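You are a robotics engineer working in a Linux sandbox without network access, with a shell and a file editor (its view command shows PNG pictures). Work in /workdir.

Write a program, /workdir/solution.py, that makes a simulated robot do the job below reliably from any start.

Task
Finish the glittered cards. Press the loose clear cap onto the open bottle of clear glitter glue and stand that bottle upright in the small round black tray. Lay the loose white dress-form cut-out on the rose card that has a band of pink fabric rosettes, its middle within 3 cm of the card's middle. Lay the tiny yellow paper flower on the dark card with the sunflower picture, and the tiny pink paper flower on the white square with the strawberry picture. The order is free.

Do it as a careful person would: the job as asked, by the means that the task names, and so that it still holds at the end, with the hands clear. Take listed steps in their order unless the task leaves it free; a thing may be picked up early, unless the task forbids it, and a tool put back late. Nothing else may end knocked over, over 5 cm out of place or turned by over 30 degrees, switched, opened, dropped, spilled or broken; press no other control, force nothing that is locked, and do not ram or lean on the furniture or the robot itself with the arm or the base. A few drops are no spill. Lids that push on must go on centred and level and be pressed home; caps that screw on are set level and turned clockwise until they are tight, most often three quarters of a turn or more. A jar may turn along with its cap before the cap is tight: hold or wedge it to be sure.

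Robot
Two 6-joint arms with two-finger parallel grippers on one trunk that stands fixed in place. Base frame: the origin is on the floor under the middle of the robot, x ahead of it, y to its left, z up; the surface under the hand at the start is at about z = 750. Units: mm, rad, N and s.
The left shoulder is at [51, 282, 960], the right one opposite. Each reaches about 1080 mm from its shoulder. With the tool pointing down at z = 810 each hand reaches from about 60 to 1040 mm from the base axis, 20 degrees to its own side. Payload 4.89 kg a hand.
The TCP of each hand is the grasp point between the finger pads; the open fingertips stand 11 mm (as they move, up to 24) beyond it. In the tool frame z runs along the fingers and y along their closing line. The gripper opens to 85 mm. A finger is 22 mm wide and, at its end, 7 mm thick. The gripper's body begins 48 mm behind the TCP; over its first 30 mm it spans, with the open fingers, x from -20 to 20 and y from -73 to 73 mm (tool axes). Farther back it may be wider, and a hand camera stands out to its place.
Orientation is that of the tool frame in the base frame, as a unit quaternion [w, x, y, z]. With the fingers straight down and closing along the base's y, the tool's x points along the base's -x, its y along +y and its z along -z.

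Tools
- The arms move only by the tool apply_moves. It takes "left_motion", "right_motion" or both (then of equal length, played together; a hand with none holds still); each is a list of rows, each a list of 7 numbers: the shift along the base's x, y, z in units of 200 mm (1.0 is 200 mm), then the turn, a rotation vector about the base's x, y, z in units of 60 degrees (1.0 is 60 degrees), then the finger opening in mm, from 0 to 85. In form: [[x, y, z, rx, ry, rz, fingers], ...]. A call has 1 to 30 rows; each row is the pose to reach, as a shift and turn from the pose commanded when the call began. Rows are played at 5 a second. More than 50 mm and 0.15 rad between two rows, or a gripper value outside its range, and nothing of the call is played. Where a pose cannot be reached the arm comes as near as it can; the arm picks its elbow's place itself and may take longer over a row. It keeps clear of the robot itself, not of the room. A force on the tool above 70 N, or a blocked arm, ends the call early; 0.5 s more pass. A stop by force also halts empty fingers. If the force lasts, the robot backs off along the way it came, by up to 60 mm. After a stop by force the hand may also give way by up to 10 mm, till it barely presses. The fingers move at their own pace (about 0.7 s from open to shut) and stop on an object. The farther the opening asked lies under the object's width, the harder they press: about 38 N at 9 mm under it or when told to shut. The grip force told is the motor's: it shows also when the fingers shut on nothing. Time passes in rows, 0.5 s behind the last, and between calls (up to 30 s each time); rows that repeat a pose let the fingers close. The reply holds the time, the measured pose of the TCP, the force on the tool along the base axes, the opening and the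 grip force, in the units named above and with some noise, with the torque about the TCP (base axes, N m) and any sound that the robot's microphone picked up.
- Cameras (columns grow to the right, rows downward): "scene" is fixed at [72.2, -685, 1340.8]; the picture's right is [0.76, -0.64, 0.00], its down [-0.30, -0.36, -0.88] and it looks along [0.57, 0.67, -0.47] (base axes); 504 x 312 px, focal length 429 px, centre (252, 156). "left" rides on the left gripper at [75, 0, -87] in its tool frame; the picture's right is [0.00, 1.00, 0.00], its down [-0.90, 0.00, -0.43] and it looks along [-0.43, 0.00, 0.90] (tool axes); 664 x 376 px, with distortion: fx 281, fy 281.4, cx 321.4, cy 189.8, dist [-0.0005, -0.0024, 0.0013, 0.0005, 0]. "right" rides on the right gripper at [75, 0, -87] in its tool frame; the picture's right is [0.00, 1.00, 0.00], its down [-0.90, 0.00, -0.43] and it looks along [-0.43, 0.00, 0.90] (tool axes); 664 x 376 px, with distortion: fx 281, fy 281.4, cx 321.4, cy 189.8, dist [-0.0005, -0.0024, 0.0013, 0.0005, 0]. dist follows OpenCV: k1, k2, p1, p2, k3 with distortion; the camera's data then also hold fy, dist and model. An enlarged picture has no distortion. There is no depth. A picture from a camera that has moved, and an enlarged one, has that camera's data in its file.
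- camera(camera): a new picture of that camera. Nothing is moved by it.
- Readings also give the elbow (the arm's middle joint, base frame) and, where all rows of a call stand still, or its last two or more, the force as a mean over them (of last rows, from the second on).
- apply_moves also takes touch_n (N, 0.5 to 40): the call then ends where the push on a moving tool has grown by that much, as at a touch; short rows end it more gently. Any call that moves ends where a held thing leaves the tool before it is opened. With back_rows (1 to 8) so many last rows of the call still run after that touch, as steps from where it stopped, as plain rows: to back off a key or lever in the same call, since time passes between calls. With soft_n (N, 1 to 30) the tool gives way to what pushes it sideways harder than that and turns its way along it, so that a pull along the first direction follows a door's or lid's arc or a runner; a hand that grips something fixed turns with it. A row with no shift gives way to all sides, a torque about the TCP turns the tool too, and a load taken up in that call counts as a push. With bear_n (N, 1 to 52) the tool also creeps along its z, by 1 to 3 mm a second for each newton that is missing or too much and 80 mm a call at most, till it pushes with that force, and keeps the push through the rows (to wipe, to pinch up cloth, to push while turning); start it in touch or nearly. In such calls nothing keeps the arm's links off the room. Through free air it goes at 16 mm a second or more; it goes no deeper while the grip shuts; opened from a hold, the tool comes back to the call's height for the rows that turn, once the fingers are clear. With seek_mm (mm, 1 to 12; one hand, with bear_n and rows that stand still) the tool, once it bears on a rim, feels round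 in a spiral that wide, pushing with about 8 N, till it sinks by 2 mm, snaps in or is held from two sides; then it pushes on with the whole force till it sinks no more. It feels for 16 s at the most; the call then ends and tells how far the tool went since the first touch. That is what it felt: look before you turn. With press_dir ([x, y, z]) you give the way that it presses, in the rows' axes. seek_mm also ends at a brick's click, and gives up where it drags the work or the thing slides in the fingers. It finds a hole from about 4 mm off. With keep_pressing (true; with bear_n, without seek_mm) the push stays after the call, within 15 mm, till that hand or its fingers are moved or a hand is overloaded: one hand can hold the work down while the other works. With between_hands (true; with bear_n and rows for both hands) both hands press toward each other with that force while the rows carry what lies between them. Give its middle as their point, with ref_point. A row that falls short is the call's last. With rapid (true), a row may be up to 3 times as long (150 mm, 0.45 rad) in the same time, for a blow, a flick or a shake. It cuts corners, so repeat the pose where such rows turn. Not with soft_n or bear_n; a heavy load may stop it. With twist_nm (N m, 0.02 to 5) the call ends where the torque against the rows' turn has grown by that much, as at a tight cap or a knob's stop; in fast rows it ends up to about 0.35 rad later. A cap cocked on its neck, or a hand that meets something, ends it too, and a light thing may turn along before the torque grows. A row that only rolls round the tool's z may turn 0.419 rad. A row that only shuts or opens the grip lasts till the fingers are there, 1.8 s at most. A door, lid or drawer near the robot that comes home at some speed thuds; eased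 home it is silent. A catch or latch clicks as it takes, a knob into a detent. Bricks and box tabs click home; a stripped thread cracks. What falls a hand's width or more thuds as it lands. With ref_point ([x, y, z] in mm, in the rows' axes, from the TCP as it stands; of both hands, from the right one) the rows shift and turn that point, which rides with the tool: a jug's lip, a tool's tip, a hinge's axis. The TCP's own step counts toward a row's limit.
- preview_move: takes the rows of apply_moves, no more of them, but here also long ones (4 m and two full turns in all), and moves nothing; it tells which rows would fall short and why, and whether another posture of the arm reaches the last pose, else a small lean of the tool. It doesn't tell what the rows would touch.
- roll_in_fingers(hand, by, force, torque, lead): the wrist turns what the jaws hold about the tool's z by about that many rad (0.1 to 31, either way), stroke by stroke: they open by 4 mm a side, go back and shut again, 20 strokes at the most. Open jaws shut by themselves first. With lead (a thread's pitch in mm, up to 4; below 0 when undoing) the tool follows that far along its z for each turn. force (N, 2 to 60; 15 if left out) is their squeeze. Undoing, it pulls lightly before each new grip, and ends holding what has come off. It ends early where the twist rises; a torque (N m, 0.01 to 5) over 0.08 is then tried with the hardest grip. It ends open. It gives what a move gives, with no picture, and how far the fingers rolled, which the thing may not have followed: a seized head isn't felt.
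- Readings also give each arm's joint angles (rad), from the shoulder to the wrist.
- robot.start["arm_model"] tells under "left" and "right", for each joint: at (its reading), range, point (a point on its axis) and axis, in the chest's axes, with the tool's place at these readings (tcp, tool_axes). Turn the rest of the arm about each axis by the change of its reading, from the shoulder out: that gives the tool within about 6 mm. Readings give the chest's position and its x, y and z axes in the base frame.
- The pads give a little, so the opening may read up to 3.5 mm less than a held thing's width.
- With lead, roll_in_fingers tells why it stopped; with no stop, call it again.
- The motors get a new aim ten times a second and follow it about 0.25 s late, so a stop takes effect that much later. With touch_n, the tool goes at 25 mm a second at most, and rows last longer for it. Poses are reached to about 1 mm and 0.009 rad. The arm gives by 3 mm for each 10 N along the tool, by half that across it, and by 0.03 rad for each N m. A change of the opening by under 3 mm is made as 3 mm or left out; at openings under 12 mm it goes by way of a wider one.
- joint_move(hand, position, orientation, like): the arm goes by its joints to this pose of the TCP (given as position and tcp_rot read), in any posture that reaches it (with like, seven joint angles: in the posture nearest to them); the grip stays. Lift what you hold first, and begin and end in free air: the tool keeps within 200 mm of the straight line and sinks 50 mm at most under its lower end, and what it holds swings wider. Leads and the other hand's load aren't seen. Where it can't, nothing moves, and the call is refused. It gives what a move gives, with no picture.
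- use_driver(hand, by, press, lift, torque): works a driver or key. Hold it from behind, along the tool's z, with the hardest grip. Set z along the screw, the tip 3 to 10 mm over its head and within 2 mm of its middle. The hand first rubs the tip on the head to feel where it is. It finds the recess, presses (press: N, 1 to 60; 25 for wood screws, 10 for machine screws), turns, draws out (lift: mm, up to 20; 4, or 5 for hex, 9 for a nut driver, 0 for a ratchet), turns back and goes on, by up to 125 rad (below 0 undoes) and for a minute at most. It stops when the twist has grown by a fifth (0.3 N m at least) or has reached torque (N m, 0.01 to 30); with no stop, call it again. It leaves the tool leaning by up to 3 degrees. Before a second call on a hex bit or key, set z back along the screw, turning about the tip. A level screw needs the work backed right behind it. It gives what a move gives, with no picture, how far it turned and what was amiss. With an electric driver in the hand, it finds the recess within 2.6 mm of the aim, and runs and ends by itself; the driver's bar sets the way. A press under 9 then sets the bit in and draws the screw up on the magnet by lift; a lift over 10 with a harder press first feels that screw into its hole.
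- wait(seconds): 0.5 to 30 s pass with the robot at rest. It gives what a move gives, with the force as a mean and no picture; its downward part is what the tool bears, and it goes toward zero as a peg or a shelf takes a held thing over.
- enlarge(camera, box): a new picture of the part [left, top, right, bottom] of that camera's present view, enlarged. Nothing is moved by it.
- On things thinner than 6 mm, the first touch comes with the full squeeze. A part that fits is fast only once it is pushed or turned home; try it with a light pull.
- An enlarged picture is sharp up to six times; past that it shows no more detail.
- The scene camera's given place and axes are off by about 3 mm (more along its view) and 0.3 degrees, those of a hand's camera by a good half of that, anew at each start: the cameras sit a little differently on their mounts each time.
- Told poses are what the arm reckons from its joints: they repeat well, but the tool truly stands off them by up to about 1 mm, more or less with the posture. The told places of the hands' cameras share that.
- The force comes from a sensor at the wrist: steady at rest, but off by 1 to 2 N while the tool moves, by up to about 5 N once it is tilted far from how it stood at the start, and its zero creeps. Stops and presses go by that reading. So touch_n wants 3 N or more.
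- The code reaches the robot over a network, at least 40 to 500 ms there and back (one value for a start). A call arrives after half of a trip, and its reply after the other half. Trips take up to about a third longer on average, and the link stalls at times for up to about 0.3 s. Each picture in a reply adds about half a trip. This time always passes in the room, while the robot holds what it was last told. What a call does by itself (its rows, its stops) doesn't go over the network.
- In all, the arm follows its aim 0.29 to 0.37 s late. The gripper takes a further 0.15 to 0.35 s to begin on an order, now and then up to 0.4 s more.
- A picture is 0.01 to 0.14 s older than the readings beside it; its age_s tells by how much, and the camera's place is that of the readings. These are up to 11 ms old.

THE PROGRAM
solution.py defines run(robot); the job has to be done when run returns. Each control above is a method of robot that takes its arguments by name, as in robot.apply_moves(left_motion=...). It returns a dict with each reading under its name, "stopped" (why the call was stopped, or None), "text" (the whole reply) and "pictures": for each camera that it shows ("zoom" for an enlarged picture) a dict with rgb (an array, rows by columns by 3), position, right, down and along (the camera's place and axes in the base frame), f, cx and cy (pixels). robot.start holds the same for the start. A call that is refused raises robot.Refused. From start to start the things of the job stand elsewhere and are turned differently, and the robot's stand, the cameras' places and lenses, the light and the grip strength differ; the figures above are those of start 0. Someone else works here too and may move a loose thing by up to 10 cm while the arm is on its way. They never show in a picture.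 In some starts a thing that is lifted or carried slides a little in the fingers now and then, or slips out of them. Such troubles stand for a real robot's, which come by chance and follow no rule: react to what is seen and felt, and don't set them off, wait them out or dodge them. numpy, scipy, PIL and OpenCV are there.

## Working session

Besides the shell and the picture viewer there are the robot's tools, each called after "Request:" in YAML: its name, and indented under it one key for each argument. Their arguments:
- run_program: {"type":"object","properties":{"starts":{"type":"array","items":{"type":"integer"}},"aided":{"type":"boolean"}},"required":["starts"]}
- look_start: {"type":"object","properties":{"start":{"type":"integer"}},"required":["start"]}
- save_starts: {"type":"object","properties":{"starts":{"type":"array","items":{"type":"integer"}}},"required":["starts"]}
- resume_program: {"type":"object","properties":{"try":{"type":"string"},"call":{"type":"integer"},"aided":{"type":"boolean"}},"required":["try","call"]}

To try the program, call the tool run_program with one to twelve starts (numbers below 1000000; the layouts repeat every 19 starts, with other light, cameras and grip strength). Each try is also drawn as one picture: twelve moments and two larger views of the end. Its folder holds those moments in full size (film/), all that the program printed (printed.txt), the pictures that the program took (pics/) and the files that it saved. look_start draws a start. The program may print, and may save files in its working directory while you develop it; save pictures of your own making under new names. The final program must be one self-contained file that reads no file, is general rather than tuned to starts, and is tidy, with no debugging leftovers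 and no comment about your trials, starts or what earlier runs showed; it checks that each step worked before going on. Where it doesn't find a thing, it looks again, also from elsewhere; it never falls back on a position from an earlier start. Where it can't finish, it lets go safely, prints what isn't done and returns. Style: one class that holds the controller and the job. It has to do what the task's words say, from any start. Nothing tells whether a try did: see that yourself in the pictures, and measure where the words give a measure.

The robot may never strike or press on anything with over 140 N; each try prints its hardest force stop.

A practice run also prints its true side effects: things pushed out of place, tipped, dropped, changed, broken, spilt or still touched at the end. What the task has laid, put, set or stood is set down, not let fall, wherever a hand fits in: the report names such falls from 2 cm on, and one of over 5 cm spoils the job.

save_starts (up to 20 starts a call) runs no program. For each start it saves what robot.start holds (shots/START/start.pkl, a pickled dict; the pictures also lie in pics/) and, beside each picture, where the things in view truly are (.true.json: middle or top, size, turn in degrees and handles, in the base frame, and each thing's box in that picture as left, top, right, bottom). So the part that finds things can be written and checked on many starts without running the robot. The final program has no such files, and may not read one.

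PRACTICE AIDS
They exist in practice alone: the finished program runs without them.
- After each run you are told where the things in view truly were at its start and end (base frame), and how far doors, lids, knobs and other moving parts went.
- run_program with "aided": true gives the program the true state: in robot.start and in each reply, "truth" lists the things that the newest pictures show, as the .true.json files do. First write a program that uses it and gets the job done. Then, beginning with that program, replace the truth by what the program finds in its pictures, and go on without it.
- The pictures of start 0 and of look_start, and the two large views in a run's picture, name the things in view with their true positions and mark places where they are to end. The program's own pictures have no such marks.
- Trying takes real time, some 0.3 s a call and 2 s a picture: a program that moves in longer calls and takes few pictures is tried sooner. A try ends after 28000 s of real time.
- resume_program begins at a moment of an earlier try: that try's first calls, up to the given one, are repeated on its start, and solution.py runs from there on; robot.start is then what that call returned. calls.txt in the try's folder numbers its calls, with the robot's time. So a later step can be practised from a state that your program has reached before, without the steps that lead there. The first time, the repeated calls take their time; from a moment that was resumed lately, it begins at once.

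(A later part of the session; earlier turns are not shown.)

View /workdir/shots/0/pics/000_scene.png

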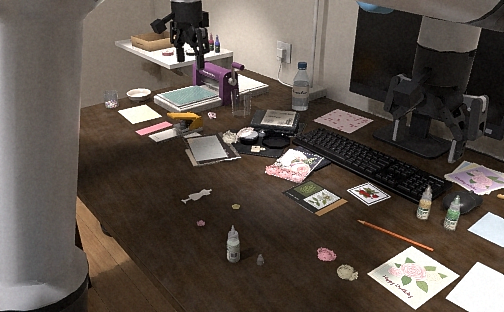

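```bash
cd /workdir && cat > tab.py <<'E'
import json,pickle,glob
for s in range(19):
    th={}
    L=[]
    for c in ['scene','left','right']:
        for t in json.load(open(f'shots/{s}/pics/000_{c}.true.json'))['things']:
            k=(t['name'],tuple(t.get('centre',t.get('top'))))
            if k not in th: th[k]=t
    d=pickle.load(open(f'shots/{s}/start.pkl','rb'))
    print('---',s,d['left_position'],d['right_position'],d['pictures']['scene']['position'],d['pictures']['scene']['along'],d['pictures']['scene']['f'],d['pictures']['left']['f'],d['pictures']['right']['f'],d['chest position'])
    for k,t in th.items():
        if any(w in k[0] for w in ['glue','tray','dress','rose card','flower','sunfl','straw','cap']):
            print('  ',k[0],k[1],t.get('size'),t.get('yaw'),t.get('tilt'),t.get('foot_top_z'))
E
python3 tab.py
python3 -c "
from PIL import Image
for n,rg in enumerate([range(0,9),range(9,19)]):
    im=Image.new('RGB',(504*3,312*4 if n else 312*3))
    for i,s in enumerate(rg):
        im.paste(Image.open(f'shots/{s}/pics/000_scene.png'),(i%3*504,i//3*312))
    im.save(f'pics/sc{n}.png')
"
```

```text
--- 0 [645.9, 248.9, 1034.6] [648.4, -409.9, 1049.5] [  72.2 -685.  1340.8] [ 0.569   0.6744 -0.4706] 428.6 281.0 281.0 [0.0, 0.1, 960.1]
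   glitter glue bottle (467.0, -156.0, 791.0) [25.0, 25.0, 82.0] -171.0 0 [750.0, 832.0]
   paint tray (884.0, 167.0, 757.0) [68.0, 68.0] -90.0 None None
   chipboard dress form (538.0, 80.0, 752.0) [29.0, 84.0, 3.0] -90.0 0 [750.0, 753.0]
   rose card (825.0, 28.0, 758.0) [108.0, 140.0, 1.0] -74.0 5 [750.0, 766.0]
   paper flower (580.0, -20.0, 753.0) [20.0, 19.0, 5.0] -90.0 0 [750.0, 755.0]
   sunflower card (758.0, -99.0, 751.0) [116.0, 108.0, 2.0] -92.0 0 [751.0, 752.0]
   paper flower (480.0, -20.0, 753.0) [20.0, 19.0, 5.0] -90.0 0 [750.0, 755.0]
   strawberry card topper (876.0, -184.0, 750.0) [78.0, 75.0, 1.0] -100.0 0 [750.0, 751.0]
--- 1 [591.2, 247.7, 1060.8] [502.1, -248.7, 1067.9] [ 392.8  795.1 1403.5] [ 0.1094 -0.8319 -0.544 ] 428.6 281.0 281.0 [0.1, -0.2, 959.9]
   glitter glue bottle (356.0, -245.0, 791.0) [25.0, 25.0, 82.0] -5.0 0 [750.0, 832.0]
   paint tray (784.0, 267.0, 757.0) [68.0, 68.0] -90.0 None None
   chipboard dress form (438.0, 180.0, 752.0) [29.0, 84.0, 3.0] -90.0 0 [750.0, 753.0]
   paper flower (480.0, 80.0, 753.0) [20.0, 19.0, 5.0] -90.0 0 [750.0, 755.0]
   sunflower card (658.0, 1.0, 751.0) [116.0, 108.0, 2.0] -92.0 0 [751.0, 752.0]
   paper flower (380.0, 80.0, 753.0) [20.0, 19.0, 5.0] -90.0 0 [750.0, 755.0]
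   strawberry card topper (776.0, -84.0, 750.0) [78.0, 75.0, 1.0] -100.0 0 [750.0, 751.0]
--- 2 [690.3, 200.2, 1009.6] [660.4, -441.0, 1042.9] [ 117.8 -755.9 1475.5] [ 0.4356  0.6297 -0.6432] 428.6 281.0 281.0 [-0.1, -0.2, 960.0]
   glitter glue bottle (372.0, -241.0, 791.0) [25.0, 25.0, 82.0] -149.0 0 [750.0, 832.0]
   paint tray (834.0, 167.0, 757.0) [68.0, 68.0] -90.0 None None
   chipboard dress form (488.0, 80.0, 752.0) [29.0, 84.0, 3.0] -90.0 0 [750.0, 753.0]
   rose card (775.0, 28.0, 758.0) [108.0, 140.0, 1.0] -74.0 5 [750.0, 766.0]
   paper flower (530.0, -20.0, 753.0) [20.0, 19.0, 5.0] -90.0 0 [750.0, 755.0]
   sunflower card (708.0, -99.0, 751.0) [116.0, 108.0, 2.0] -92.0 0 [751.0, 752.0]
   paper flower (430.0, -20.0, 753.0) [20.0, 19.0, 5.0] -90.0 0 [750.0, 755.0]
   strawberry card topper (826.0, -184.0, 750.0) [78.0, 75.0, 1.0] -100.0 0 [750.0, 751.0]
--- 3 [535.9, 165.2, 1105.2] [588.7, -411.4, 1103.5] [ 551.8 -303.2 1796.6] [-0.1059  0.2439 -0.964 ] 394.3 281.0 281.0 [0.0, 0.0, 960.0]
   glitter glue bottle (467.0, -186.0, 791.0) [25.0, 25.0, 82.0] -174.0 0 [750.0, 832.0]
   paint tray (784.0, 167.0, 757.0) [68.0, 68.0] -90.0 None None
   chipboard dress form (438.0, 80.0, 752.0) [29.0, 84.0, 3.0] -90.0 0 [750.0, 753.0]
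   rose card (725.0, 28.0, 758.0) [108.0, 140.0, 1.0] -74.0 5 [750.0, 766.0]
   paper flower (480.0, -20.0, 753.0) [20.0, 19.0, 5.0] -90.0 0 [750.0, 755.0]
   sunflower card (658.0, -99.0, 751.0) [116.0, 108.0, 2.0] -92.0 0 [751.0, 752.0]
   paper flower (380.0, -20.0, 753.0) [20.0, 19.0, 5.0] -90.0 0 [750.0, 755.0]
   strawberry card topper (776.0, -184.0, 750.0) [78.0, 75.0, 1.0] -100.0 0 [750.0, 751.0]
   glitter glue cap (800.0, -385.0, 826.0) [14.0, 12.0, 21.0] -102.0 0 [815.0, 836.0]
   glitter glue cap (788.0, -325.0, 826.0) [14.0, 12.0, 21.0] -102.0 0 [815.0, 836.0]
--- 4 [547.6, 118.4, 1062.5] [537.4, -366.6, 1047.1] [ 306.2  661.9 1418.7] [ 0.1539 -0.7959 -0.5855] 428.6 281.0 281.0 [0.1, 0.0, 959.9]
   glitter glue bottle (322.0, -160.0, 791.0) [25.0, 25.0, 82.0] 71.0 0 [750.0, 832.0]
   paint tray (784.0, 167.0, 757.0) [68.0, 68.0] -90.0 None None
   chipboard dress form (438.0, 80.0, 752.0) [29.0, 84.0, 3.0] -90.0 0 [750.0, 753.0]
   rose card (725.0, 28.0, 758.0) [108.0, 140.0, 1.0] -74.0 5 [750.0, 766.0]
   paper flower (480.0, -20.0, 753.0) [20.0, 19.0, 5.0] -90.0 0 [750.0, 755.0]
   sunflower card (658.0, -99.0, 751.0) [116.0, 108.0, 2.0] -92.0 0 [751.0, 752.0]
   paper flower (380.0, -20.0, 753.0) [20.0, 19.0, 5.0] -90.0 0 [750.0, 755.0]
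   strawberry card topper (776.0, -184.0, 750.0) [78.0, 75.0, 1.0] -100.0 0 [750.0, 751.0]
   glitter glue cap (788.0, -325.0, 826.0) [14.0, 12.0, 21.0] -102.0 0 [815.0, 836.0]
--- 5 [557.8, 52.3, 1097.0] [477.3, -463.1, 1056.2] [ 408.2  567.2 1393.4] [ 0.1386 -0.8175 -0.559 ] 428.6 281.0 281.0 [-0.1, 0.0, 959.9]
   glitter glue bottle (414.0, -372.0, 791.0) [25.0, 25.0, 82.0] 169.0 0 [750.0, 832.0]
   paint tray (834.0, 67.0, 757.0) [68.0, 68.0] -90.0 None None
   chipboard dress form (488.0, -20.0, 752.0) [29.0, 84.0, 3.0] -90.0 0 [750.0, 753.0]
   paper flower (530.0, -120.0, 753.0) [20.0, 19.0, 5.0] -90.0 0 [750.0, 755.0]
   sunflower card (708.0, -199.0, 751.0) [116.0, 108.0, 2.0] -92.0 0 [751.0, 752.0]
   paper flower (430.0, -120.0, 753.0) [20.0, 19.0, 5.0] -90.0 0 [750.0, 755.0]
   strawberry card topper (826.0, -284.0, 750.0) [78.0, 75.0, 1.0] -100.0 0 [750.0, 751.0]
   glitter glue cap (450.0, -300.0, 760.0) [14.0, 12.0, 21.0] -90.0 0 [750.0, 771.0]
--- 6 [591.8, 70.3, 1014.6] [534.5, -484.7, 1067.6] [ 795.9 -841.8 1415. ] [-0.3267  0.7284 -0.6022] 428.6 281.0 281.0 [0.0, 0.0, 960.1]
   glitter glue bottle (464.0, -351.0, 791.0) [25.0, 25.0, 82.0] 151.0 0 [750.0, 832.0]
   paint tray (784.0, 117.0, 757.0) [68.0, 68.0] -90.0 None None
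   chipboard dress form (438.0, 30.0, 752.0) [29.0, 84.0, 3.0] -90.0 0 [750.0, 753.0]
   rose card (725.0, -22.0, 758.0) [108.0, 140.0, 1.0] -74.0 5 [750.0, 766.0]
   paper flower (480.0, -70.0, 753.0) [20.0, 19.0, 5.0] -90.0 0 [750.0, 755.0]
   sunflower card (658.0, -149.0, 751.0) [116.0, 108.0, 2.0] -92.0 0 [751.0, 752.0]
   strawberry card topper (776.0, -234.0, 750.0) [78.0, 75.0, 1.0] -100.0 0 [750.0, 751.0]
--- 7 [525.1, 197.2, 1060.4] [547.8, -258.4, 1066.5] [ 544.2  735.5 1354.1] [-0.069  -0.8434 -0.5328] 428.6 281.0 281.0 [-0.1, -0.0, 959.9]
   glitter glue bottle (376.0, -86.0, 791.0) [25.0, 25.0, 82.0] 180.0 0 [750.0, 832.0]
   paint tray (784.0, 167.0, 757.0) [68.0, 68.0] -90.0 None None
   chipboard dress form (438.0, 80.0, 752.0) [29.0, 84.0, 3.0] -90.0 0 [750.0, 753.0]
   paper flower (480.0, -20.0, 753.0) [20.0, 19.0, 5.0] -90.0 0 [750.0, 755.0]
   sunflower card (658.0, -99.0, 751.0) [116.0, 108.0, 2.0] -92.0 0 [751.0, 752.0]
   paper flower (380.0, -20.0, 753.0) [20.0, 19.0, 5.0] -90.0 0 [750.0, 755.0]
   strawberry card topper (776.0, -184.0, 750.0) [78.0, 75.0, 1.0] -100.0 0 [750.0, 751.0]
   glitter glue cap (400.0, -200.0, 760.0) [14.0, 12.0, 21.0] -90.0 0 [750.0, 771.0]
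   glitter glue cap (788.0, -325.0, 826.0) [14.0, 12.0, 21.0] -102.0 0 [815.0, 836.0]
--- 8 [532.5, 177.0, 1100.7] [640.4, -379.2, 1073.2] [ 374.9  732.8 1436.3] [ 0.1178 -0.8075 -0.578 ] 428.6 281.0 281.0 [-0.0, -0.1, 960.0]
   glitter glue bottle (312.0, -228.0, 791.0) [25.0, 25.0, 82.0] -91.0 0 [750.0, 832.0]
   paint tray (834.0, 217.0, 757.0) [68.0, 68.0] -90.0 None None
   chipboard dress form (488.0, 130.0, 752.0) [29.0, 84.0, 3.0] -90.0 0 [750.0, 753.0]
   rose card (775.0, 78.0, 758.0) [108.0, 140.0, 1.0] -74.0 5 [750.0, 766.0]
   paper flower (530.0, 30.0, 753.0) [20.0, 19.0, 5.0] -90.0 0 [750.0, 755.0]
   sunflower card (708.0, -49.0, 751.0) [116.0, 108.0, 2.0] -92.0 0 [751.0, 752.0]
   paper flower (430.0, 30.0, 753.0) [20.0, 19.0, 5.0] -90.0 0 [750.0, 755.0]
   strawberry card topper (826.0, -134.0, 750.0) [78.0, 75.0, 1.0] -100.0 0 [750.0, 751.0]
   glitter glue cap (850.0, -335.0, 826.0) [14.0, 12.0, 21.0] -102.0 0 [815.0, 836.0]
   glitter glue cap (838.0, -275.0, 826.0) [14.0, 12.0, 21.0] -102.0 0 [815.0, 836.0]
   glitter glue bottle (850.0, -335.0, 791.0) [25.0, 25.0, 82.0] -102.0 0 [750.0, 832.0]
--- 9 [645.5, 367.1, 1075.8] [559.7, -197.0, 1014.0] [ 421.6  264.9 1770.7] [ 0.1027 -0.2985 -0.9489] 428.6 281.0 281.0 [0.3, 0.1, 960.0]
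   glitter glue bottle (459.0, 133.0, 791.0) [25.0, 25.0, 82.0] -54.0 0 [750.0, 832.0]
   paint tray (834.0, 267.0, 757.0) [68.0, 68.0] -90.0 None None
   chipboard dress form (488.0, 180.0, 752.0) [29.0, 84.0, 3.0] -90.0 0 [750.0, 753.0]
   rose card (776.0, 128.0, 758.0) [108.0, 140.0, 1.0] -74.0 5 [750.0, 766.0]
   paper flower (530.0, 80.0, 753.0) [20.0, 19.0, 5.0] -90.0 0 [750.0, 755.0]
   sunflower card (708.0, 1.0, 751.0) [116.0, 108.0, 2.0] -92.0 0 [751.0, 752.0]
   paper flower (430.0, 80.0, 753.0) [20.0, 19.0, 5.0] -90.0 0 [750.0, 755.0]
   strawberry card topper (826.0, -84.0, 750.0) [78.0, 75.0, 1.0] -100.0 0 [750.0, 751.0]
   glitter glue cap (450.0, -100.0, 760.0) [14.0, 12.0, 21.0] -90.0 0 [750.0, 771.0]
--- 10 [553.0, 91.5, 1048.3] [542.1, -363.3, 1049.9] [ 759.1  600.  1359.5] [-0.2122 -0.7992 -0.5624] 411.5 281.0 281.0 [0.1, 0.1, 960.0]
   glitter glue bottle (543.0, -112.0, 791.0) [25.0, 25.0, 82.0] -145.0 0 [750.0, 832.0]
   paint tray (884.0, 67.0, 757.0) [68.0, 68.0] -90.0 None None
   chipboard dress form (538.0, -20.0, 752.0) [29.0, 84.0, 3.0] -90.0 0 [750.0, 753.0]
   paper flower (580.0, -120.0, 753.0) [20.0, 19.0, 5.0] -90.0 0 [750.0, 755.0]
   sunflower card (758.0, -199.0, 751.0) [116.0, 108.0, 2.0] -92.0 0 [751.0, 752.0]
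   paper flower (480.0, -120.0, 753.0) [20.0, 19.0, 5.0] -90.0 0 [750.0, 755.0]
   strawberry card topper (876.0, -284.0, 750.0) [78.0, 75.0, 1.0] -100.0 0 [750.0, 751.0]
   glitter glue cap (500.0, -300.0, 760.0) [14.0, 12.0, 21.0] -90.0 0 [750.0, 771.0]
--- 11 [556.2, 227.6, 1110.1] [603.0, -284.6, 1044.6] [ 143.3  698.1 1427.5] [ 0.336  -0.7494 -0.5706] 428.6 281.0 281.0 [-0.1, -0.0, 959.9]
   glitter glue bottle (349.0, -202.0, 791.0) [25.0, 25.0, 82.0] 176.0 0 [750.0, 832.0]
   paint tray (784.0, 267.0, 757.0) [68.0, 68.0] -90.0 None None
   chipboard dress form (438.0, 180.0, 752.0) [29.0, 84.0, 3.0] -90.0 0 [750.0, 753.0]
   rose card (726.0, 128.0, 758.0) [108.0, 140.0, 1.0] -74.0 5 [750.0, 766.0]
   paper flower (480.0, 80.0, 753.0) [20.0, 19.0, 5.0] -90.0 0 [750.0, 755.0]
   sunflower card (658.0, 1.0, 751.0) [116.0, 108.0, 2.0] -92.0 0 [751.0, 752.0]
   paper flower (380.0, 80.0, 753.0) [20.0, 19.0, 5.0] -90.0 0 [750.0, 755.0]
   strawberry card topper (776.0, -84.0, 750.0) [78.0, 75.0, 1.0] -100.0 0 [750.0, 751.0]
   glitter glue cap (788.0, -225.0, 826.0) [14.0, 12.0, 21.0] -102.0 0 [815.0, 836.0]
   glitter glue cap (800.0, -285.0, 826.0) [14.0, 12.0, 21.0] -102.0 0 [815.0, 836.0]
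   glitter glue bottle (788.0, -225.0, 791.0) [25.0, 25.0, 82.0] -102.0 0 [750.0, 832.0]
   glitter glue bottle (800.0, -285.0, 791.0) [25.0, 25.0, 82.0] -102.0 0 [750.0, 832.0]
--- 12 [499.3, 253.9, 1115.4] [522.1, -204.1, 1076.0] [ 744.9  801.5 1270.5] [-0.2926 -0.8352 -0.4657] 378.7 281.0 281.0 [0.0, 0.1, 960.1]
   glitter glue bottle (404.0, -261.0, 791.0) [25.0, 25.0, 82.0] 107.0 0 [750.0, 832.0]
   paint tray (784.0, 267.0, 757.0) [68.0, 68.0] -90.0 None None
   chipboard dress form (438.0, 180.0, 752.0) [29.0, 84.0, 3.0] -90.0 0 [750.0, 753.0]
   paper flower (480.0, 80.0, 753.0) [20.0, 19.0, 5.0] -90.0 0 [750.0, 755.0]
   sunflower card (658.0, 1.0, 751.0) [116.0, 108.0, 2.0] -92.0 0 [751.0, 752.0]
   paper flower (380.0, 80.0, 753.0) [20.0, 19.0, 5.0] -90.0 0 [750.0, 755.0]
   strawberry card topper (776.0, -84.0, 750.0) [78.0, 75.0, 1.0] -100.0 0 [750.0, 751.0]
   glitter glue cap (400.0, -100.0, 760.0) [14.0, 12.0, 21.0] -90.0 0 [750.0, 771.0]
   glitter glue cap (788.0, -225.0, 826.0) [14.0, 12.0, 21.0] -102.0 0 [815.0, 836.0]
   glitter glue cap (800.0, -285.0, 826.0) [14.0, 12.0, 21.0] -102.0 0 [815.0, 836.0]
--- 13 [521.0, 205.0, 1035.5] [625.9, -352.1, 1037.6] [1115.3  583.7 1139.1] [-0.5702 -0.7361 -0.3648] 382.6 281.0 281.0 [0.1, 0.1, 960.0]
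   glitter glue bottle (569.0, -202.0, 791.0) [25.0, 25.0, 82.0] 66.0 0 [750.0, 832.0]
   paint tray (884.0, 167.0, 757.0) [68.0, 68.0] -90.0 None None
   chipboard dress form (538.0, 80.0, 752.0) [29.0, 84.0, 3.0] -90.0 0 [750.0, 753.0]
   rose card (825.0, 28.0, 758.0) [108.0, 140.0, 1.0] -74.0 5 [750.0, 766.0]
   paper flower (580.0, -20.0, 753.0) [20.0, 19.0, 5.0] -90.0 0 [750.0, 755.0]
   sunflower card (758.0, -99.0, 751.0) [116.0, 108.0, 2.0] -92.0 0 [751.0, 752.0]
   paper flower (480.0, -20.0, 753.0) [20.0, 19.0, 5.0] -90.0 0 [750.0, 755.0]
   strawberry card topper (876.0, -184.0, 750.0) [78.0, 75.0, 1.0] -100.0 0 [750.0, 751.0]
   glitter glue cap (888.0, -325.0, 826.0) [14.0, 12.0, 21.0] -102.0 0 [815.0, 836.0]
   glitter glue cap (500.0, -200.0, 760.0) [14.0, 12.0, 21.0] -90.0 0 [750.0, 771.0]
--- 14 [519.1, 210.9, 1100.4] [701.3, -365.9, 1009.9] [ 406.6  671.6 1452. ] [ 0.1234 -0.753  -0.6464] 428.6 281.0 281.0 [-0.1, -0.0, 959.9]
   glitter glue bottle (418.0, -105.0, 791.0) [25.0, 25.0, 82.0] -77.0 0 [750.0, 832.0]
   paint tray (834.0, 217.0, 757.0) [68.0, 68.0] -90.0 None None
   chipboard dress form (488.0, 130.0, 752.0) [29.0, 84.0, 3.0] -90.0 0 [750.0, 753.0]
   rose card (775.0, 78.0, 758.0) [108.0, 140.0, 1.0] -74.0 5 [750.0, 766.0]
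   paper flower (530.0, 30.0, 753.0) [20.0, 19.0, 5.0] -90.0 0 [750.0, 755.0]
   sunflower card (708.0, -49.0, 751.0) [116.0, 108.0, 2.0] -92.0 0 [751.0, 752.0]
   paper flower (430.0, 30.0, 753.0) [20.0, 19.0, 5.0] -90.0 0 [750.0, 755.0]
   strawberry card topper (826.0, -134.0, 750.0) [78.0, 75.0, 1.0] -100.0 0 [750.0, 751.0]
   glitter glue cap (850.0, -335.0, 826.0) [14.0, 12.0, 21.0] -102.0 0 [815.0, 836.0]
   glitter glue cap (838.0, -275.0, 826.0) [14.0, 12.0, 21.0] -102.0 0 [815.0, 836.0]
   glitter glue bottle (850.0, -335.0, 791.0) [25.0, 25.0, 82.0] -102.0 0 [750.0, 832.0]
   glitter glue bottle (838.0, -275.0, 791.0) [25.0, 25.0, 82.0] -102.0 0 [750.0, 832.0]
--- 15 [558.2, 50.4, 1022.1] [502.0, -364.0, 1114.1] [ -96.9 -652.8 1278.9] [ 0.6791  0.5791 -0.4511] 428.6 281.0 281.0 [-0.1, 0.0, 960.2]
   glitter glue bottle (402.0, -334.0, 791.0) [25.0, 25.0, 82.0] 174.0 0 [750.0, 832.0]
   paint tray (834.0, 117.0, 757.0) [68.0, 68.0] -90.0 None None
   chipboard dress form (488.0, 30.0, 752.0) [29.0, 84.0, 3.0] -90.0 0 [750.0, 753.0]
   paper flower (530.0, -70.0, 753.0) [20.0, 19.0, 5.0] -90.0 0 [750.0, 755.0]
   sunflower card (708.0, -149.0, 751.0) [116.0, 108.0, 2.0] -92.0 0 [751.0, 752.0]
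   paper flower (430.0, -70.0, 753.0) [20.0, 19.0, 5.0] -90.0 0 [750.0, 755.0]
   strawberry card topper (826.0, -234.0, 750.0) [78.0, 75.0, 1.0] -100.0 0 [750.0, 751.0]
--- 16 [641.8, 74.7, 1014.1] [611.2, -424.9, 1096.3] [ 337.9 -856.7 1501.4] [ 0.1349  0.7559 -0.6406] 428.6 281.0 281.0 [-0.0, 0.1, 959.7]
   glitter glue bottle (283.0, -249.0, 791.0) [25.0, 25.0, 82.0] 39.0 0 [750.0, 832.0]
   paint tray (784.0, 117.0, 757.0) [68.0, 68.0] -90.0 None None
   chipboard dress form (438.0, 30.0, 752.0) [29.0, 84.0, 3.0] -90.0 0 [750.0, 753.0]
   rose card (725.0, -22.0, 758.0) [108.0, 140.0, 1.0] -74.0 5 [750.0, 766.0]
   paper flower (480.0, -70.0, 753.0) [20.0, 19.0, 5.0] -90.0 0 [750.0, 755.0]
   sunflower card (658.0, -149.0, 751.0) [116.0, 108.0, 2.0] -92.0 0 [751.0, 752.0]
   paper flower (380.0, -70.0, 753.0) [20.0, 19.0, 5.0] -90.0 0 [750.0, 755.0]
   strawberry card topper (776.0, -234.0, 750.0) [78.0, 75.0, 1.0] -100.0 0 [750.0, 751.0]
--- 17 [560.1, 21.8, 1032.4] [507.4, -357.3, 1084.4] [ 233.8 -321.8 1779.8] [ 0.2723  0.1906 -0.9431] 399.0 281.0 281.0 [-0.1, -0.2, 960.0]
   glitter glue bottle (330.0, -367.0, 791.0) [25.0, 25.0, 82.0] -32.0 0 [750.0, 832.0]
   paint tray (834.0, 67.0, 757.0) [68.0, 68.0] -90.0 None None
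   chipboard dress form (488.0, -20.0, 752.0) [29.0, 84.0, 3.0] -90.0 0 [750.0, 753.0]
   paper flower (530.0, -120.0, 753.0) [20.0, 19.0, 5.0] -90.0 0 [750.0, 755.0]
   sunflower card (708.0, -199.0, 751.0) [116.0, 108.0, 2.0] -92.0 0 [751.0, 752.0]
   paper flower (430.0, -120.0, 753.0) [20.0, 19.0, 5.0] -90.0 0 [750.0, 755.0]
   strawberry card topper (826.0, -284.0, 750.0) [78.0, 75.0, 1.0] -100.0 0 [750.0, 751.0]
   glitter glue cap (450.0, -300.0, 760.0) [14.0, 12.0, 21.0] -90.0 0 [750.0, 771.0]
--- 18 [548.9, 113.3, 1085.4] [556.7, -329.2, 1085.4] [ 570.6 -768.9 1514.5] [-0.1043  0.7019 -0.7046] 428.6 281.0 281.0 [-0.1, -0.1, 960.0]
   glitter glue bottle (284.0, -274.0, 791.0) [25.0, 25.0, 82.0] 56.0 0 [750.0, 832.0]
   paint tray (784.0, 117.0, 757.0) [68.0, 68.0] -90.0 None None
   chipboard dress form (438.0, 30.0, 752.0) [29.0, 84.0, 3.0] -90.0 0 [750.0, 753.0]
   paper flower (480.0, -70.0, 753.0) [20.0, 19.0, 5.0] -90.0 0 [750.0, 755.0]
   sunflower card (658.0, -149.0, 751.0) [116.0, 108.0, 2.0] -92.0 0 [751.0, 752.0]
   paper flower (380.0, -70.0, 753.0) [20.0, 19.0, 5.0] -90.0 0 [750.0, 755.0]
   strawberry card topper (776.0, -234.0, 750.0) [78.0, 75.0, 1.0] -100.0 0 [750.0, 751.0]
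   glitter glue cap (788.0, -375.0, 826.0) [14.0, 12.0, 21.0] -102.0 0 [815.0, 836.0]
```

View /workdir/pics/sc0.png

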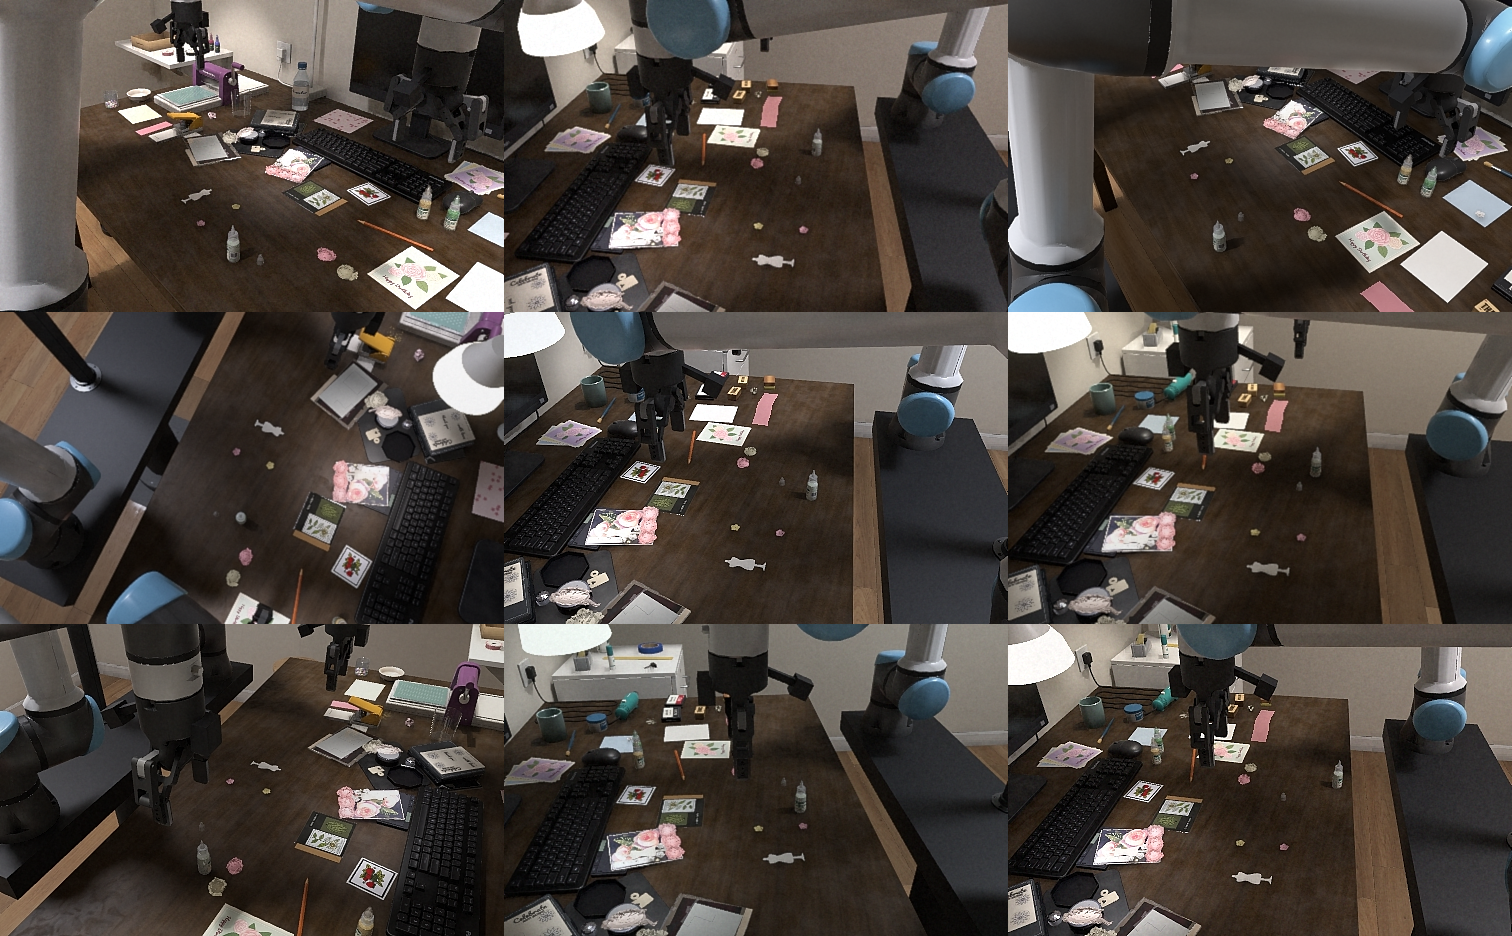

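View /workdir/pics/sc1.png

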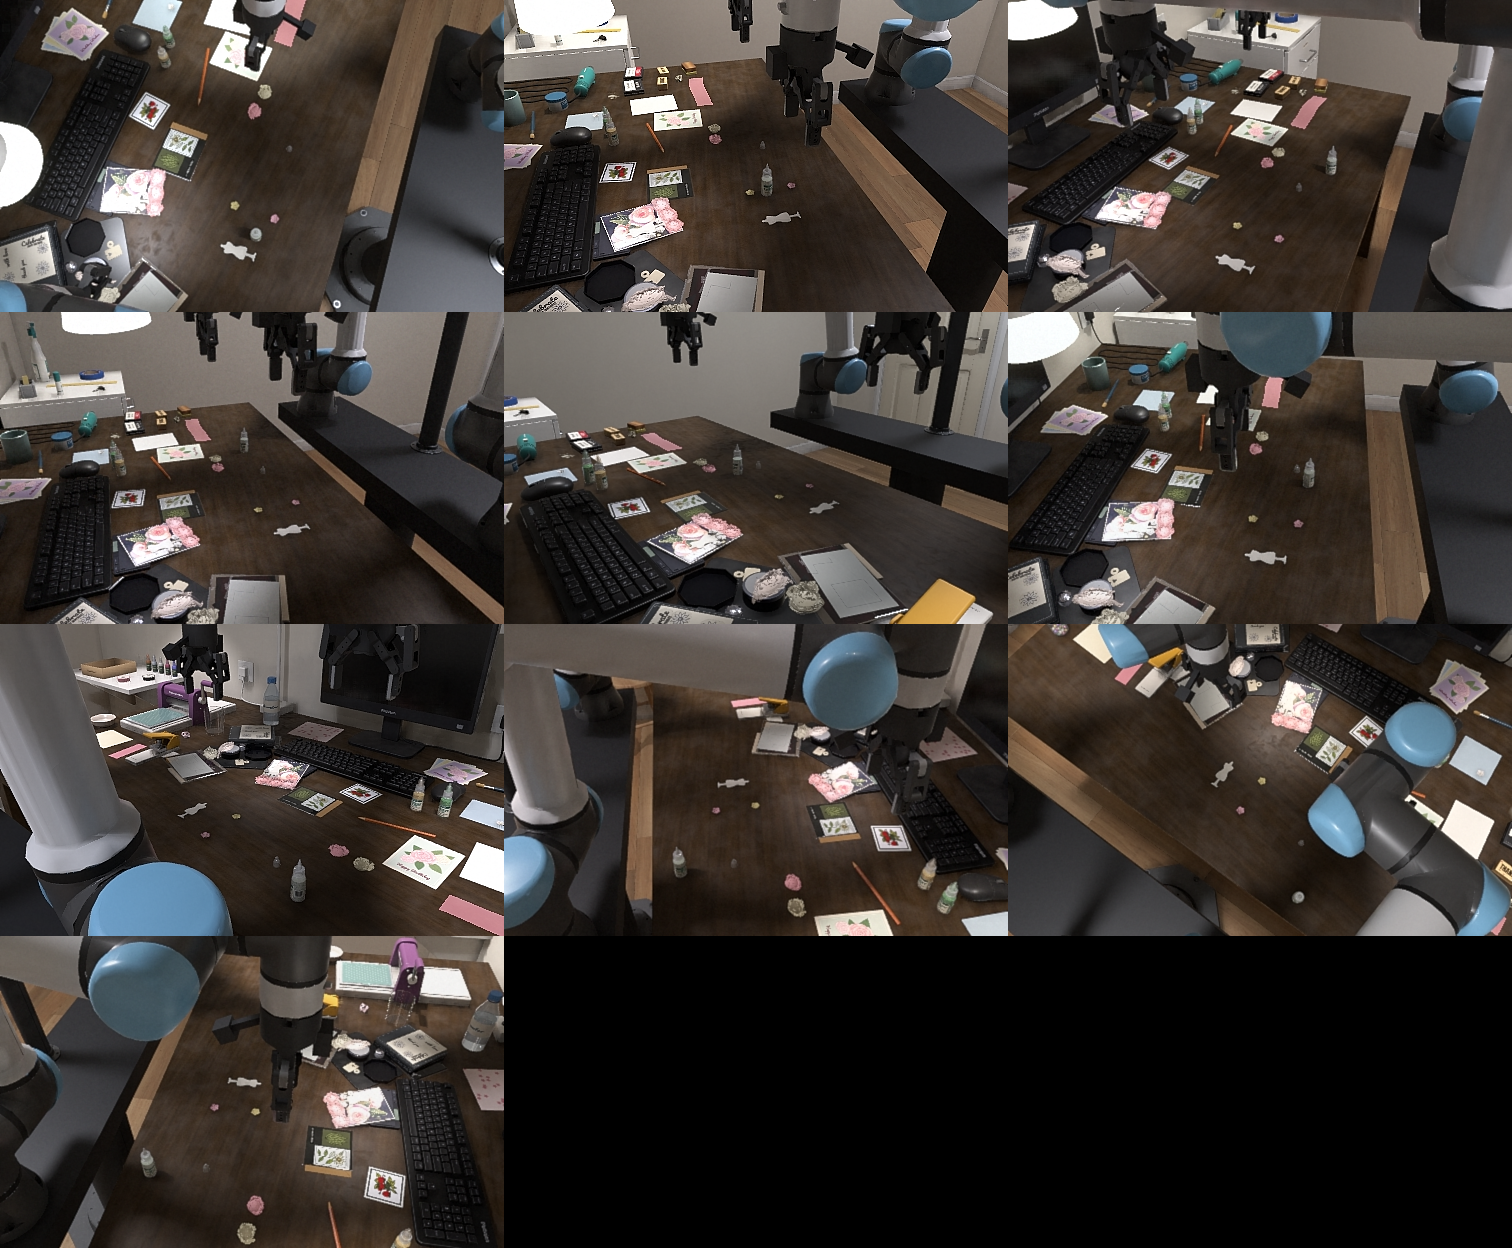

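```bash
cd /workdir && cat > dev.py <<'E'
import json,pickle,numpy as np,cv2
def load(s): return pickle.load(open(f'shots/{s}/start.pkl','rb'))
def ray(p,u,v):
    d=np.array(p['along'])+np.array(p['right'])*(u-p['cx'])/p['f']+np.array(p['down'])*(v-p['cy'])/p.get('fy',p['f'])
    return np.array(p['position'],float),d/np.linalg.norm(d)
def tri(rs):
    A=np.zeros((3,3));b=np.zeros(3)
    for o,d in rs:
        M=np.eye(3)-np.outer(d,d);A+=M;b+=M@o
    return np.linalg.solve(A,b)
def truth(s):
    out={}
    for c in ['scene','left','right']:
        for t in json.load(open(f'shots/{s}/pics/000_{c}.true.json'))['things']:
            out[(t['name'],tuple(t.get('centre',t.get('top'))))]=t
    return list(out.values())
def off(s):
    t=[t for t in truth(s) if t['name']=='paint tray'][0]
    return np.array(t['top'])-[884,167,757]
E
python3 -c "
from dev import *
rs=[]
for s,u,v in [(3,468,72),(9,2,165),(1,50,38),(7,50,30),(8,25,40)]:
    o,d=ray(load(s)['pictures']['scene'],u,v); rs.append((o-off(s),d))
P=tri(rs);print(P,[np.linalg.norm(np.cross(P-o,d)) for o,d in rs],[np.linalg.norm(P-o) for o,d in rs])
names=set()
for s in range(19):
    for t in truth(s):
        k=t['name']
        if k not in names:
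            names.add(k);print(k,np.array(t.get('centre',t.get('top')))-off(s),t.get('size'),t.get('foot_top_z'))
from PIL import Image
im=Image.new('RGB',(664*2,376*3))
for i,(s,c) in enumerate([(3,'left'),(3,'right'),(5,'left'),(5,'right'),(17,'left'),(13,'right')]):
    im.paste(Image.open(f'shots/{s}/pics/000_{c}.png'),(i%2*664,i//2*376))
im.save('pics/h.png')
"
```

```text
[ 862.45551873  117.12993478 1199.97955063] [np.float64(7.580750200082842), np.float64(6.879014626700605), np.float64(8.487837579155185), np.float64(18.102326460229847), np.float64(11.908215809362884)] [np.float64(759.6110598530734), np.float64(693.3771318569239), np.float64(715.622227246161), np.float64(673.6246149961044), np.float64(753.1831181371572)]
glitter glue bottle [ 467. -156.  791.] [25.0, 25.0, 82.0] [750.0, 832.0]
paint tray [884. 167. 757.] [68.0, 68.0] None
chipboard dress form [538.  80. 752.] [29.0, 84.0, 3.0] [750.0, 753.0]
rose card [825.  28. 758.] [108.0, 140.0, 1.0] [750.0, 766.0]
paper flower [580. -20. 753.] [20.0, 19.0, 5.0] [750.0, 755.0]
sunflower card [758. -99. 751.] [116.0, 108.0, 2.0] [751.0, 752.0]
strawberry card topper [ 876. -184.  750.] [78.0, 75.0, 1.0] [750.0, 751.0]
paper pad [664. 246. 752.] [105.0, 75.0, 5.0] [750.0, 755.0]
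card kit pack [712. 271. 756.] [185.0, 130.0, 3.0] [755.0, 758.0]
punch lever [718. 425. 806.] None None
cream rosette [786. 273. 767.] None None
blush rosette [822. 240. 786.] None None
old card front [ 705. -415.  750.] [108.0, 140.0, 0.0] [750.0, 750.0]
chiffon rosette [ 608. -331.  755.] None None
punch ram [715. 425. 786.] None None
left trim rosette [761.  49. 760.] None None
powder jar lid [828. 230. 776.] [62.0, 62.0, 7.0] [773.0, 780.0]
chipboard tag [810. 176. 756.] [40.0, 40.0, 1.0] [755.0, 756.0]
chipboard ring [825. 163. 756.] [16.0, 15.0, 1.0] [755.0, 756.0]
embossing powder jar [828. 230. 766.] [62.0, 62.0, 22.0] [755.0, 776.0]
glitter glue cap [ 900. -385.  826.] [14.0, 12.0, 21.0] [815.0, 836.0]
coloured pencil [ 778. -321.  753.] [8.0, 7.0, 170.0] [748.0, 758.0]
middle trim rosette [771.  13. 761.] None None
front flap [822.  34. 760.] None None
card blank [ 770. -535.  750.] [108.0, 140.0, 0.0] [750.0, 750.0]
right trim rosette [783. -24. 762.] None None
```

View /workdir/pics/h.png

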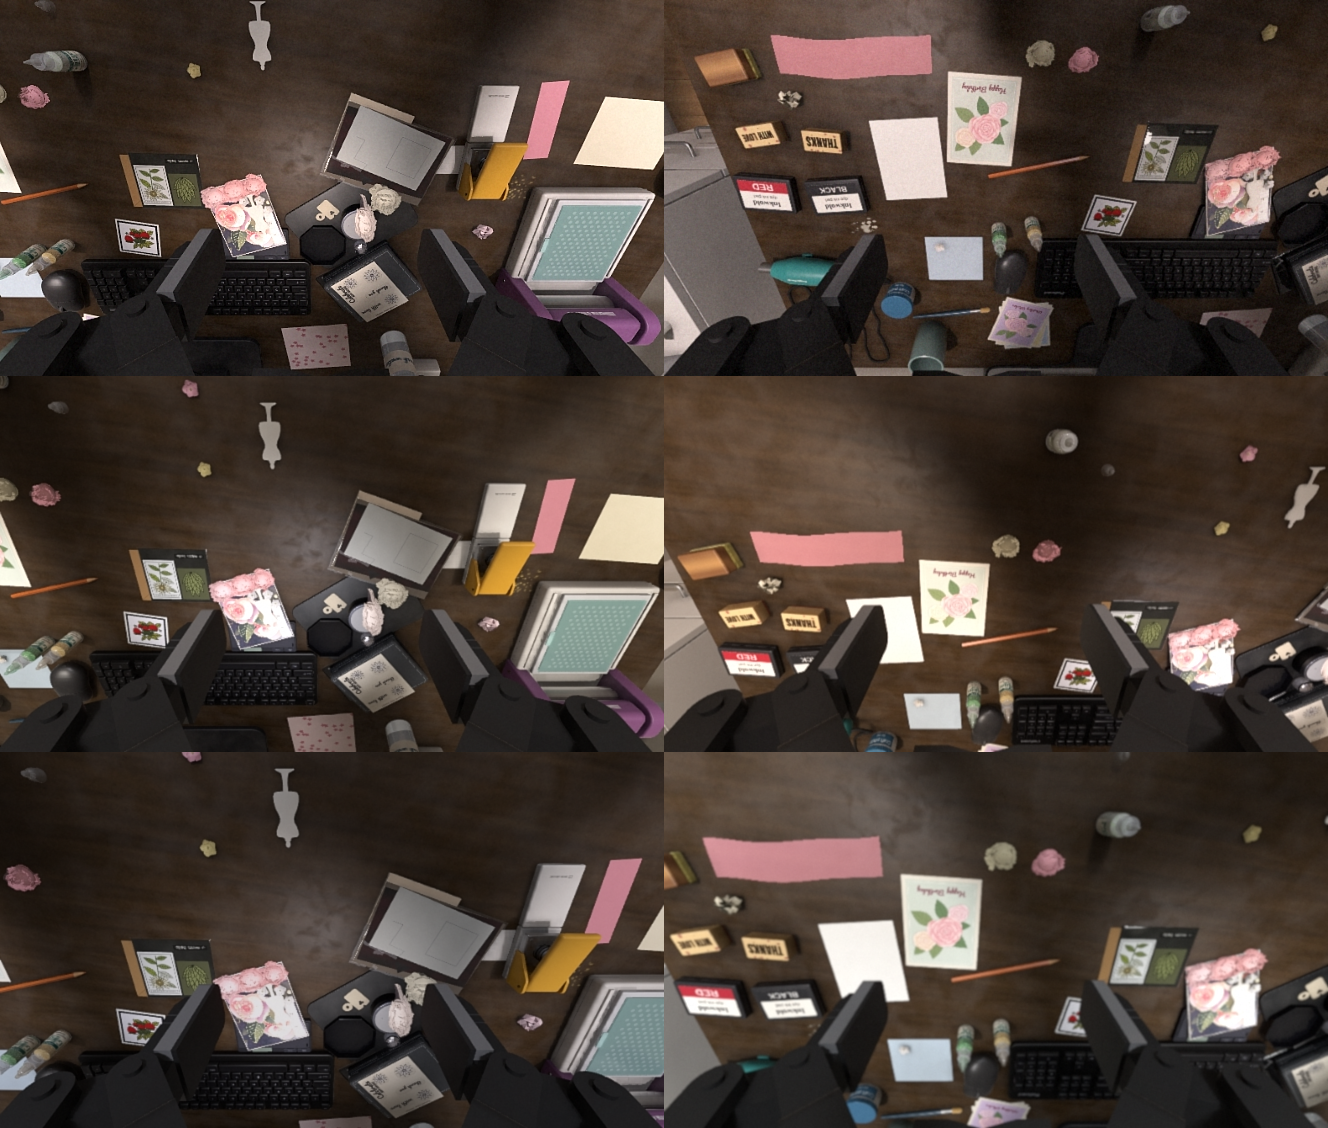

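```bash
cd /workdir && cat > solution.py <<'E'
import numpy as np, time, pickle
from scipy.spatial.transform import Rotation as Rot
DOWN=Rot.from_quat([0,1,0,0])
def q2r(q): return Rot.from_quat([q[1],q[2],q[3],q[0]])
def ori(yaw=0,pitch=0): return Rot.from_euler('z',yaw,degrees=True)*Rot.from_euler('y',pitch,degrees=True)*DOWN
class C:
    def __init__(s,robot):
        s.r=robot;s.last=robot.start;s.gap={'left':85,'right':85}
    def move(s,h,p,R=None,gap=None,**kw):
        p0=np.array(s.last[h+'_position']);R0=q2r(s.last[h+'_tcp_rot'])
        if gap is not None: s.gap[h]=gap
        d=np.array(p)-p0;w=np.zeros(3) if R is None else (R*R0.inv()).as_rotvec()
        n=int(max(2,np.ceil(np.linalg.norm(d)/35),np.ceil(np.linalg.norm(w)/.13)))
        rows=[[*(d*k/n/200),*(w*k/n/(np.pi/3)),s.gap[h]] for k in range(1,n+1)]
        rows=[[float(x) for x in r] for r in rows]
        s.last=s.r.apply_moves(**{h+'_motion':rows},**kw)
        print('move',h,p,s.last[h+'_position'],s.last['stopped'],list(s.last.get('pictures',{})),s.last['clock'])
        return s.last
def run(robot):
    c=C(robot)
    print(robot.start['truth'])
    print([m for m in dir(robot) if not m.startswith('__')])
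    r=c.move('right',[450,-200,1020],ori(0,20))
    print(r['text'])
    print(r.keys())
    robot.camera(camera='right')
    c.move('right',[450,-210,900],ori(0,0))
    r=robot.camera(camera='right');print(r['text'],r.keys())
    r=robot.enlarge(camera='right',box=[270,0,490,150]);print(r['text'],{k:v for k,v in r['pictures']['zoom'].items() if k!='rgb'},r['pictures']['zoom']['rgb'].shape)
    c.move('right',[400,-180,870],ori(0,-25))
    robot.camera(camera='right')
    robot.enlarge(camera='right',box=[270,30,430,190])
    robot.enlarge(camera='right',box=[200,60,340,200])
    c.move('right',[450,-400,1000],ori(0,0))
    c.move('left',[600,250,1000],ori(0,-60))
    robot.camera(camera='left')
    c.move('left',[600,0,1000],ori(0,-60))
    robot.camera(camera='left')
    c.move('left',[700,100,880],ori(0,0))
    robot.camera(camera='left')
    robot.camera(camera='scene')
    c.move('left',[780,150,860],ori(0,0))
    robot.camera(camera='left')
    robot.camera(camera='scene')
    c.move('left',[780,20,860],ori(0,0))
    robot.camera(camera='left')
    c.move('left',[780,-130,860],ori(0,0))
    robot.camera(camera='left')
    c.move('left',[540,20,860],ori(0,0))
    robot.camera(camera='left')
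    robot.enlarge(camera='left',box=[200,0,460,200])
E
```

```text
(no output)
```

Request:
run_program:
  starts: [0]
  aided: true

```text
start 0: the program ran to its end; ended at 25 s after 27 calls; force stops 0; side effects: none; picture: runs/002_start0/film.png
truly, at the start (base frame, mm): glitter glue bottle middle [467.0, -156.0, 791.0], turned -171.0 degrees; paint tray top [884.0, 167.0, 757.0], turned -90.0 degrees; chipboard dress form middle [538.0, 80.0, 752.0], turned -90.0 degrees; rose card middle [825.0, 28.0, 758.0], turned -74.0 degrees; paper flower middle [580.0, -20.0, 753.0], turned -90.0 degrees; sunflower card middle [758.0, -99.0, 751.0], turned -92.0 degrees; paper flower middle [480.0, -20.0, 753.0], turned -90.0 degrees; strawberry card topper middle [876.0, -184.0, 750.0], turned -100.0 degrees; paper pad middle [664.0, 246.0, 752.0], turned -110.0 degrees; card kit pack middle [712.0, 271.0, 756.0], turned -110.0 degrees; punch lever middle [718.0, 425.0, 806.0], turned to -0.0 degrees (shut 0.0, open 20.0); cream rosette middle [786.0, 273.0, 767.0]; blush rosette middle [822.0, 240.0, 786.0]; old card front middle [705.0, -415.0, 750.0], turned -94.0 degrees; chiffon rosette middle [608.0, -331.0, 755.0]; punch ram middle [715.0, 425.0, 786.0], slid to -0.0 (shut 0.0, open 16.0)
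truly, at the end (base frame, mm): glitter glue bottle middle [467.0, -156.0, 791.0], turned -171.0 degrees; paint tray top [884.0, 167.0, 757.0], turned -90.0 degrees; chipboard dress form middle [538.0, 80.0, 752.0], turned -90.0 degrees; rose card middle [825.0, 28.0, 758.0], turned -74.0 degrees; paper flower middle [580.0, -20.0, 753.0], turned -90.0 degrees; sunflower card middle [758.0, -99.0, 751.0], turned -92.0 degrees; paper flower middle [480.0, -20.0, 753.0], turned -90.0 degrees; strawberry card topper middle [876.0, -184.0, 750.0], turned -100.0 degrees; left trim rosette middle [761.0, 49.0, 760.0]; glitter glue cap middle [500.0, -200.0, 760.0], turned -90.0 degrees; middle trim rosette middle [771.0, 13.0, 761.0]; right trim rosette middle [783.0, -25.0, 762.0]; sealed kraft envelope middle [759.0, -111.0, 750.0], turned -92.0 degrees; paper pad middle [664.0, 246.0, 752.0], turned -110.0 degrees; chiffon rosette middle [608.0, -331.0, 755.0]; front flap middle [822.0, 34.0, 760.0], turned to -0.0 degrees (shut 0.0, open 175.0)
truly, parts that move: punch lever turns from 0 (shut) to 20 (open) degrees: -0 at the start, -0 to -0 on the way, -0 at the end; punch ram slides from 0 (shut) to 16 (open) mm: -0 at the start, -0 to -0 on the way, -0 at the end; front flap turns from 0 (shut) to 175 (open) degrees: -0 at the start, -0 to -0 on the way, -0 at the end; scale tare key slides from 0 (shut) to 1 (open) mm: -0 at the start, -0 to -0 on the way, -0 at the end; scale on key slides from 0 (shut) to 1 (open) mm: -0 at the start, -0 to -0 on the way, -0 at the end; right ctrl key slides from 0 (shut) to 3 (open) mm: -0 at the start, -0 to -0 on the way, -0 at the end; menu key slides from 0 (shut) to 3 (open) mm: -0 at the start, -0 to -0 on the way, -0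 at the end; left arrow key slides from 0 (shut) to 3 (open) mm: -0 at the start, -0 to -0 on the way, -0 at the end
 [596.0, -318.0, 753.0], [601.0, -348.0, 756.0]], 'top_z': 764.0}, {'name': 'punch ram', 'centre': [715.0, 425.0, 786.0], 'moves': 'slides', 'axis': [0.0, 0.0, -1.0], 'now': -0.0, 'shut_open': [0.0, 16.0]}]
['Refused', '_answer', '_n', 'start']
move right [450, -200, 1020] [449.3, -200.0, 1020.2] None [] 2.5
clock: 2.5
left_position: [645.9, 248.9, 1034.6]
left_tcp_rot: [0.0, 0.001, 1.0, 0.0]
left_contact_force: [0.0, 0.1, -0.1]
left_torque: [-0.01, 0.0, 0.0]
left_finger_gap: 85.1
left_grasp_force: 0.1
left_joint angles: [0.063, 0.274, 0.0, 1.536, 1.81, 1.571, 0.061]
left_elbow: [173.9, 406.0, 1368.9]
right_position: [449.3, -200.0, 1020.2]
right_tcp_rot: [-0.172, 0.0, 0.985, -0.002]
right_contact_force: [0.3, 0.4, 0.3]
right_torque: [-0.05, 0.03, 0.07]
right_finger_gap: 85.1
right_grasp_force: 0.0
right_joint angles: [0.178, 0.072, 0.0, 1.763, 1.494, 1.513, 0.169]
right_elbow: [88.9, -407.9, 1384.0]
right joints allow a turn about the tool's z of: [2.793, -3.142]
chest position: [0.0, 0.1, 960.1]
chest axes: [[1.0, 0.0, 0.0], [0.0, 1.0, 0.0], [0.0, 0.0, 1.0]]
dict_keys(['stopped', 'text', 'clock', 'left_position', 'left_tcp_rot', 'left_contact_force', 'left_torque', 'left_finger_gap', 'left_grasp_force', 'left_joint angles', 'left_elbow', 'right_position', 'right_tcp_rot', 'right_contact_force', 'right_torque', 'right_finger_gap', 'right_grasp_force', 'right_joint angles', 'right_elbow', "right joints allow a turn about the tool's z of", 'chest position', 'chest axes', 'truth', 'pictures'])
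move right [450, -210, 900] [450.5, -209.9, 900.2] None [] 4.2
taken dict_keys(['stopped', 'text', 'taken', 'truth', 'pictures'])
2.50 times; it has an f, cx and cy of its own {'position': array([ 376. , -210.8,  988. ]), 'right': array([-0.0018,  1.    ,  0.0051]), 'down': array([ 9.033e-01, -6.000e-04,  4.291e-01]), 'along': array([ 0.4291,  0.0053, -0.9033]), 'f': 702.4, 'cx': 185.1, 'cy': 475.9, 'age_s': 0.124} (377, 664, 3)
move right [400, -180, 870] [399.5, -180.4, 870.0] None [] 6.1
move right [450, -400, 1000] [450.3, -399.7, 1000.2] None [] 8.9
move left [600, 250, 1000] [599.6, 249.9, 999.9] None [] 11.4
move left [600, 0, 1000] [600.1, 0.4, 999.8] None [] 13.9
move left [700, 100, 880] [700.5, 99.5, 880.0] None [] 16.6
move left [780, 150, 860] [779.5, 150.6, 860.1] None [] 18.2
move left [780, 20, 860] [780.4, 19.6, 860.1] None [] 20.1
move left [780, -130, 860] [779.6, -130.0, 859.6] None [] 22.1
move left [540, 20, 860] [540.2, 20.4, 860.1] None [] 24.8
```

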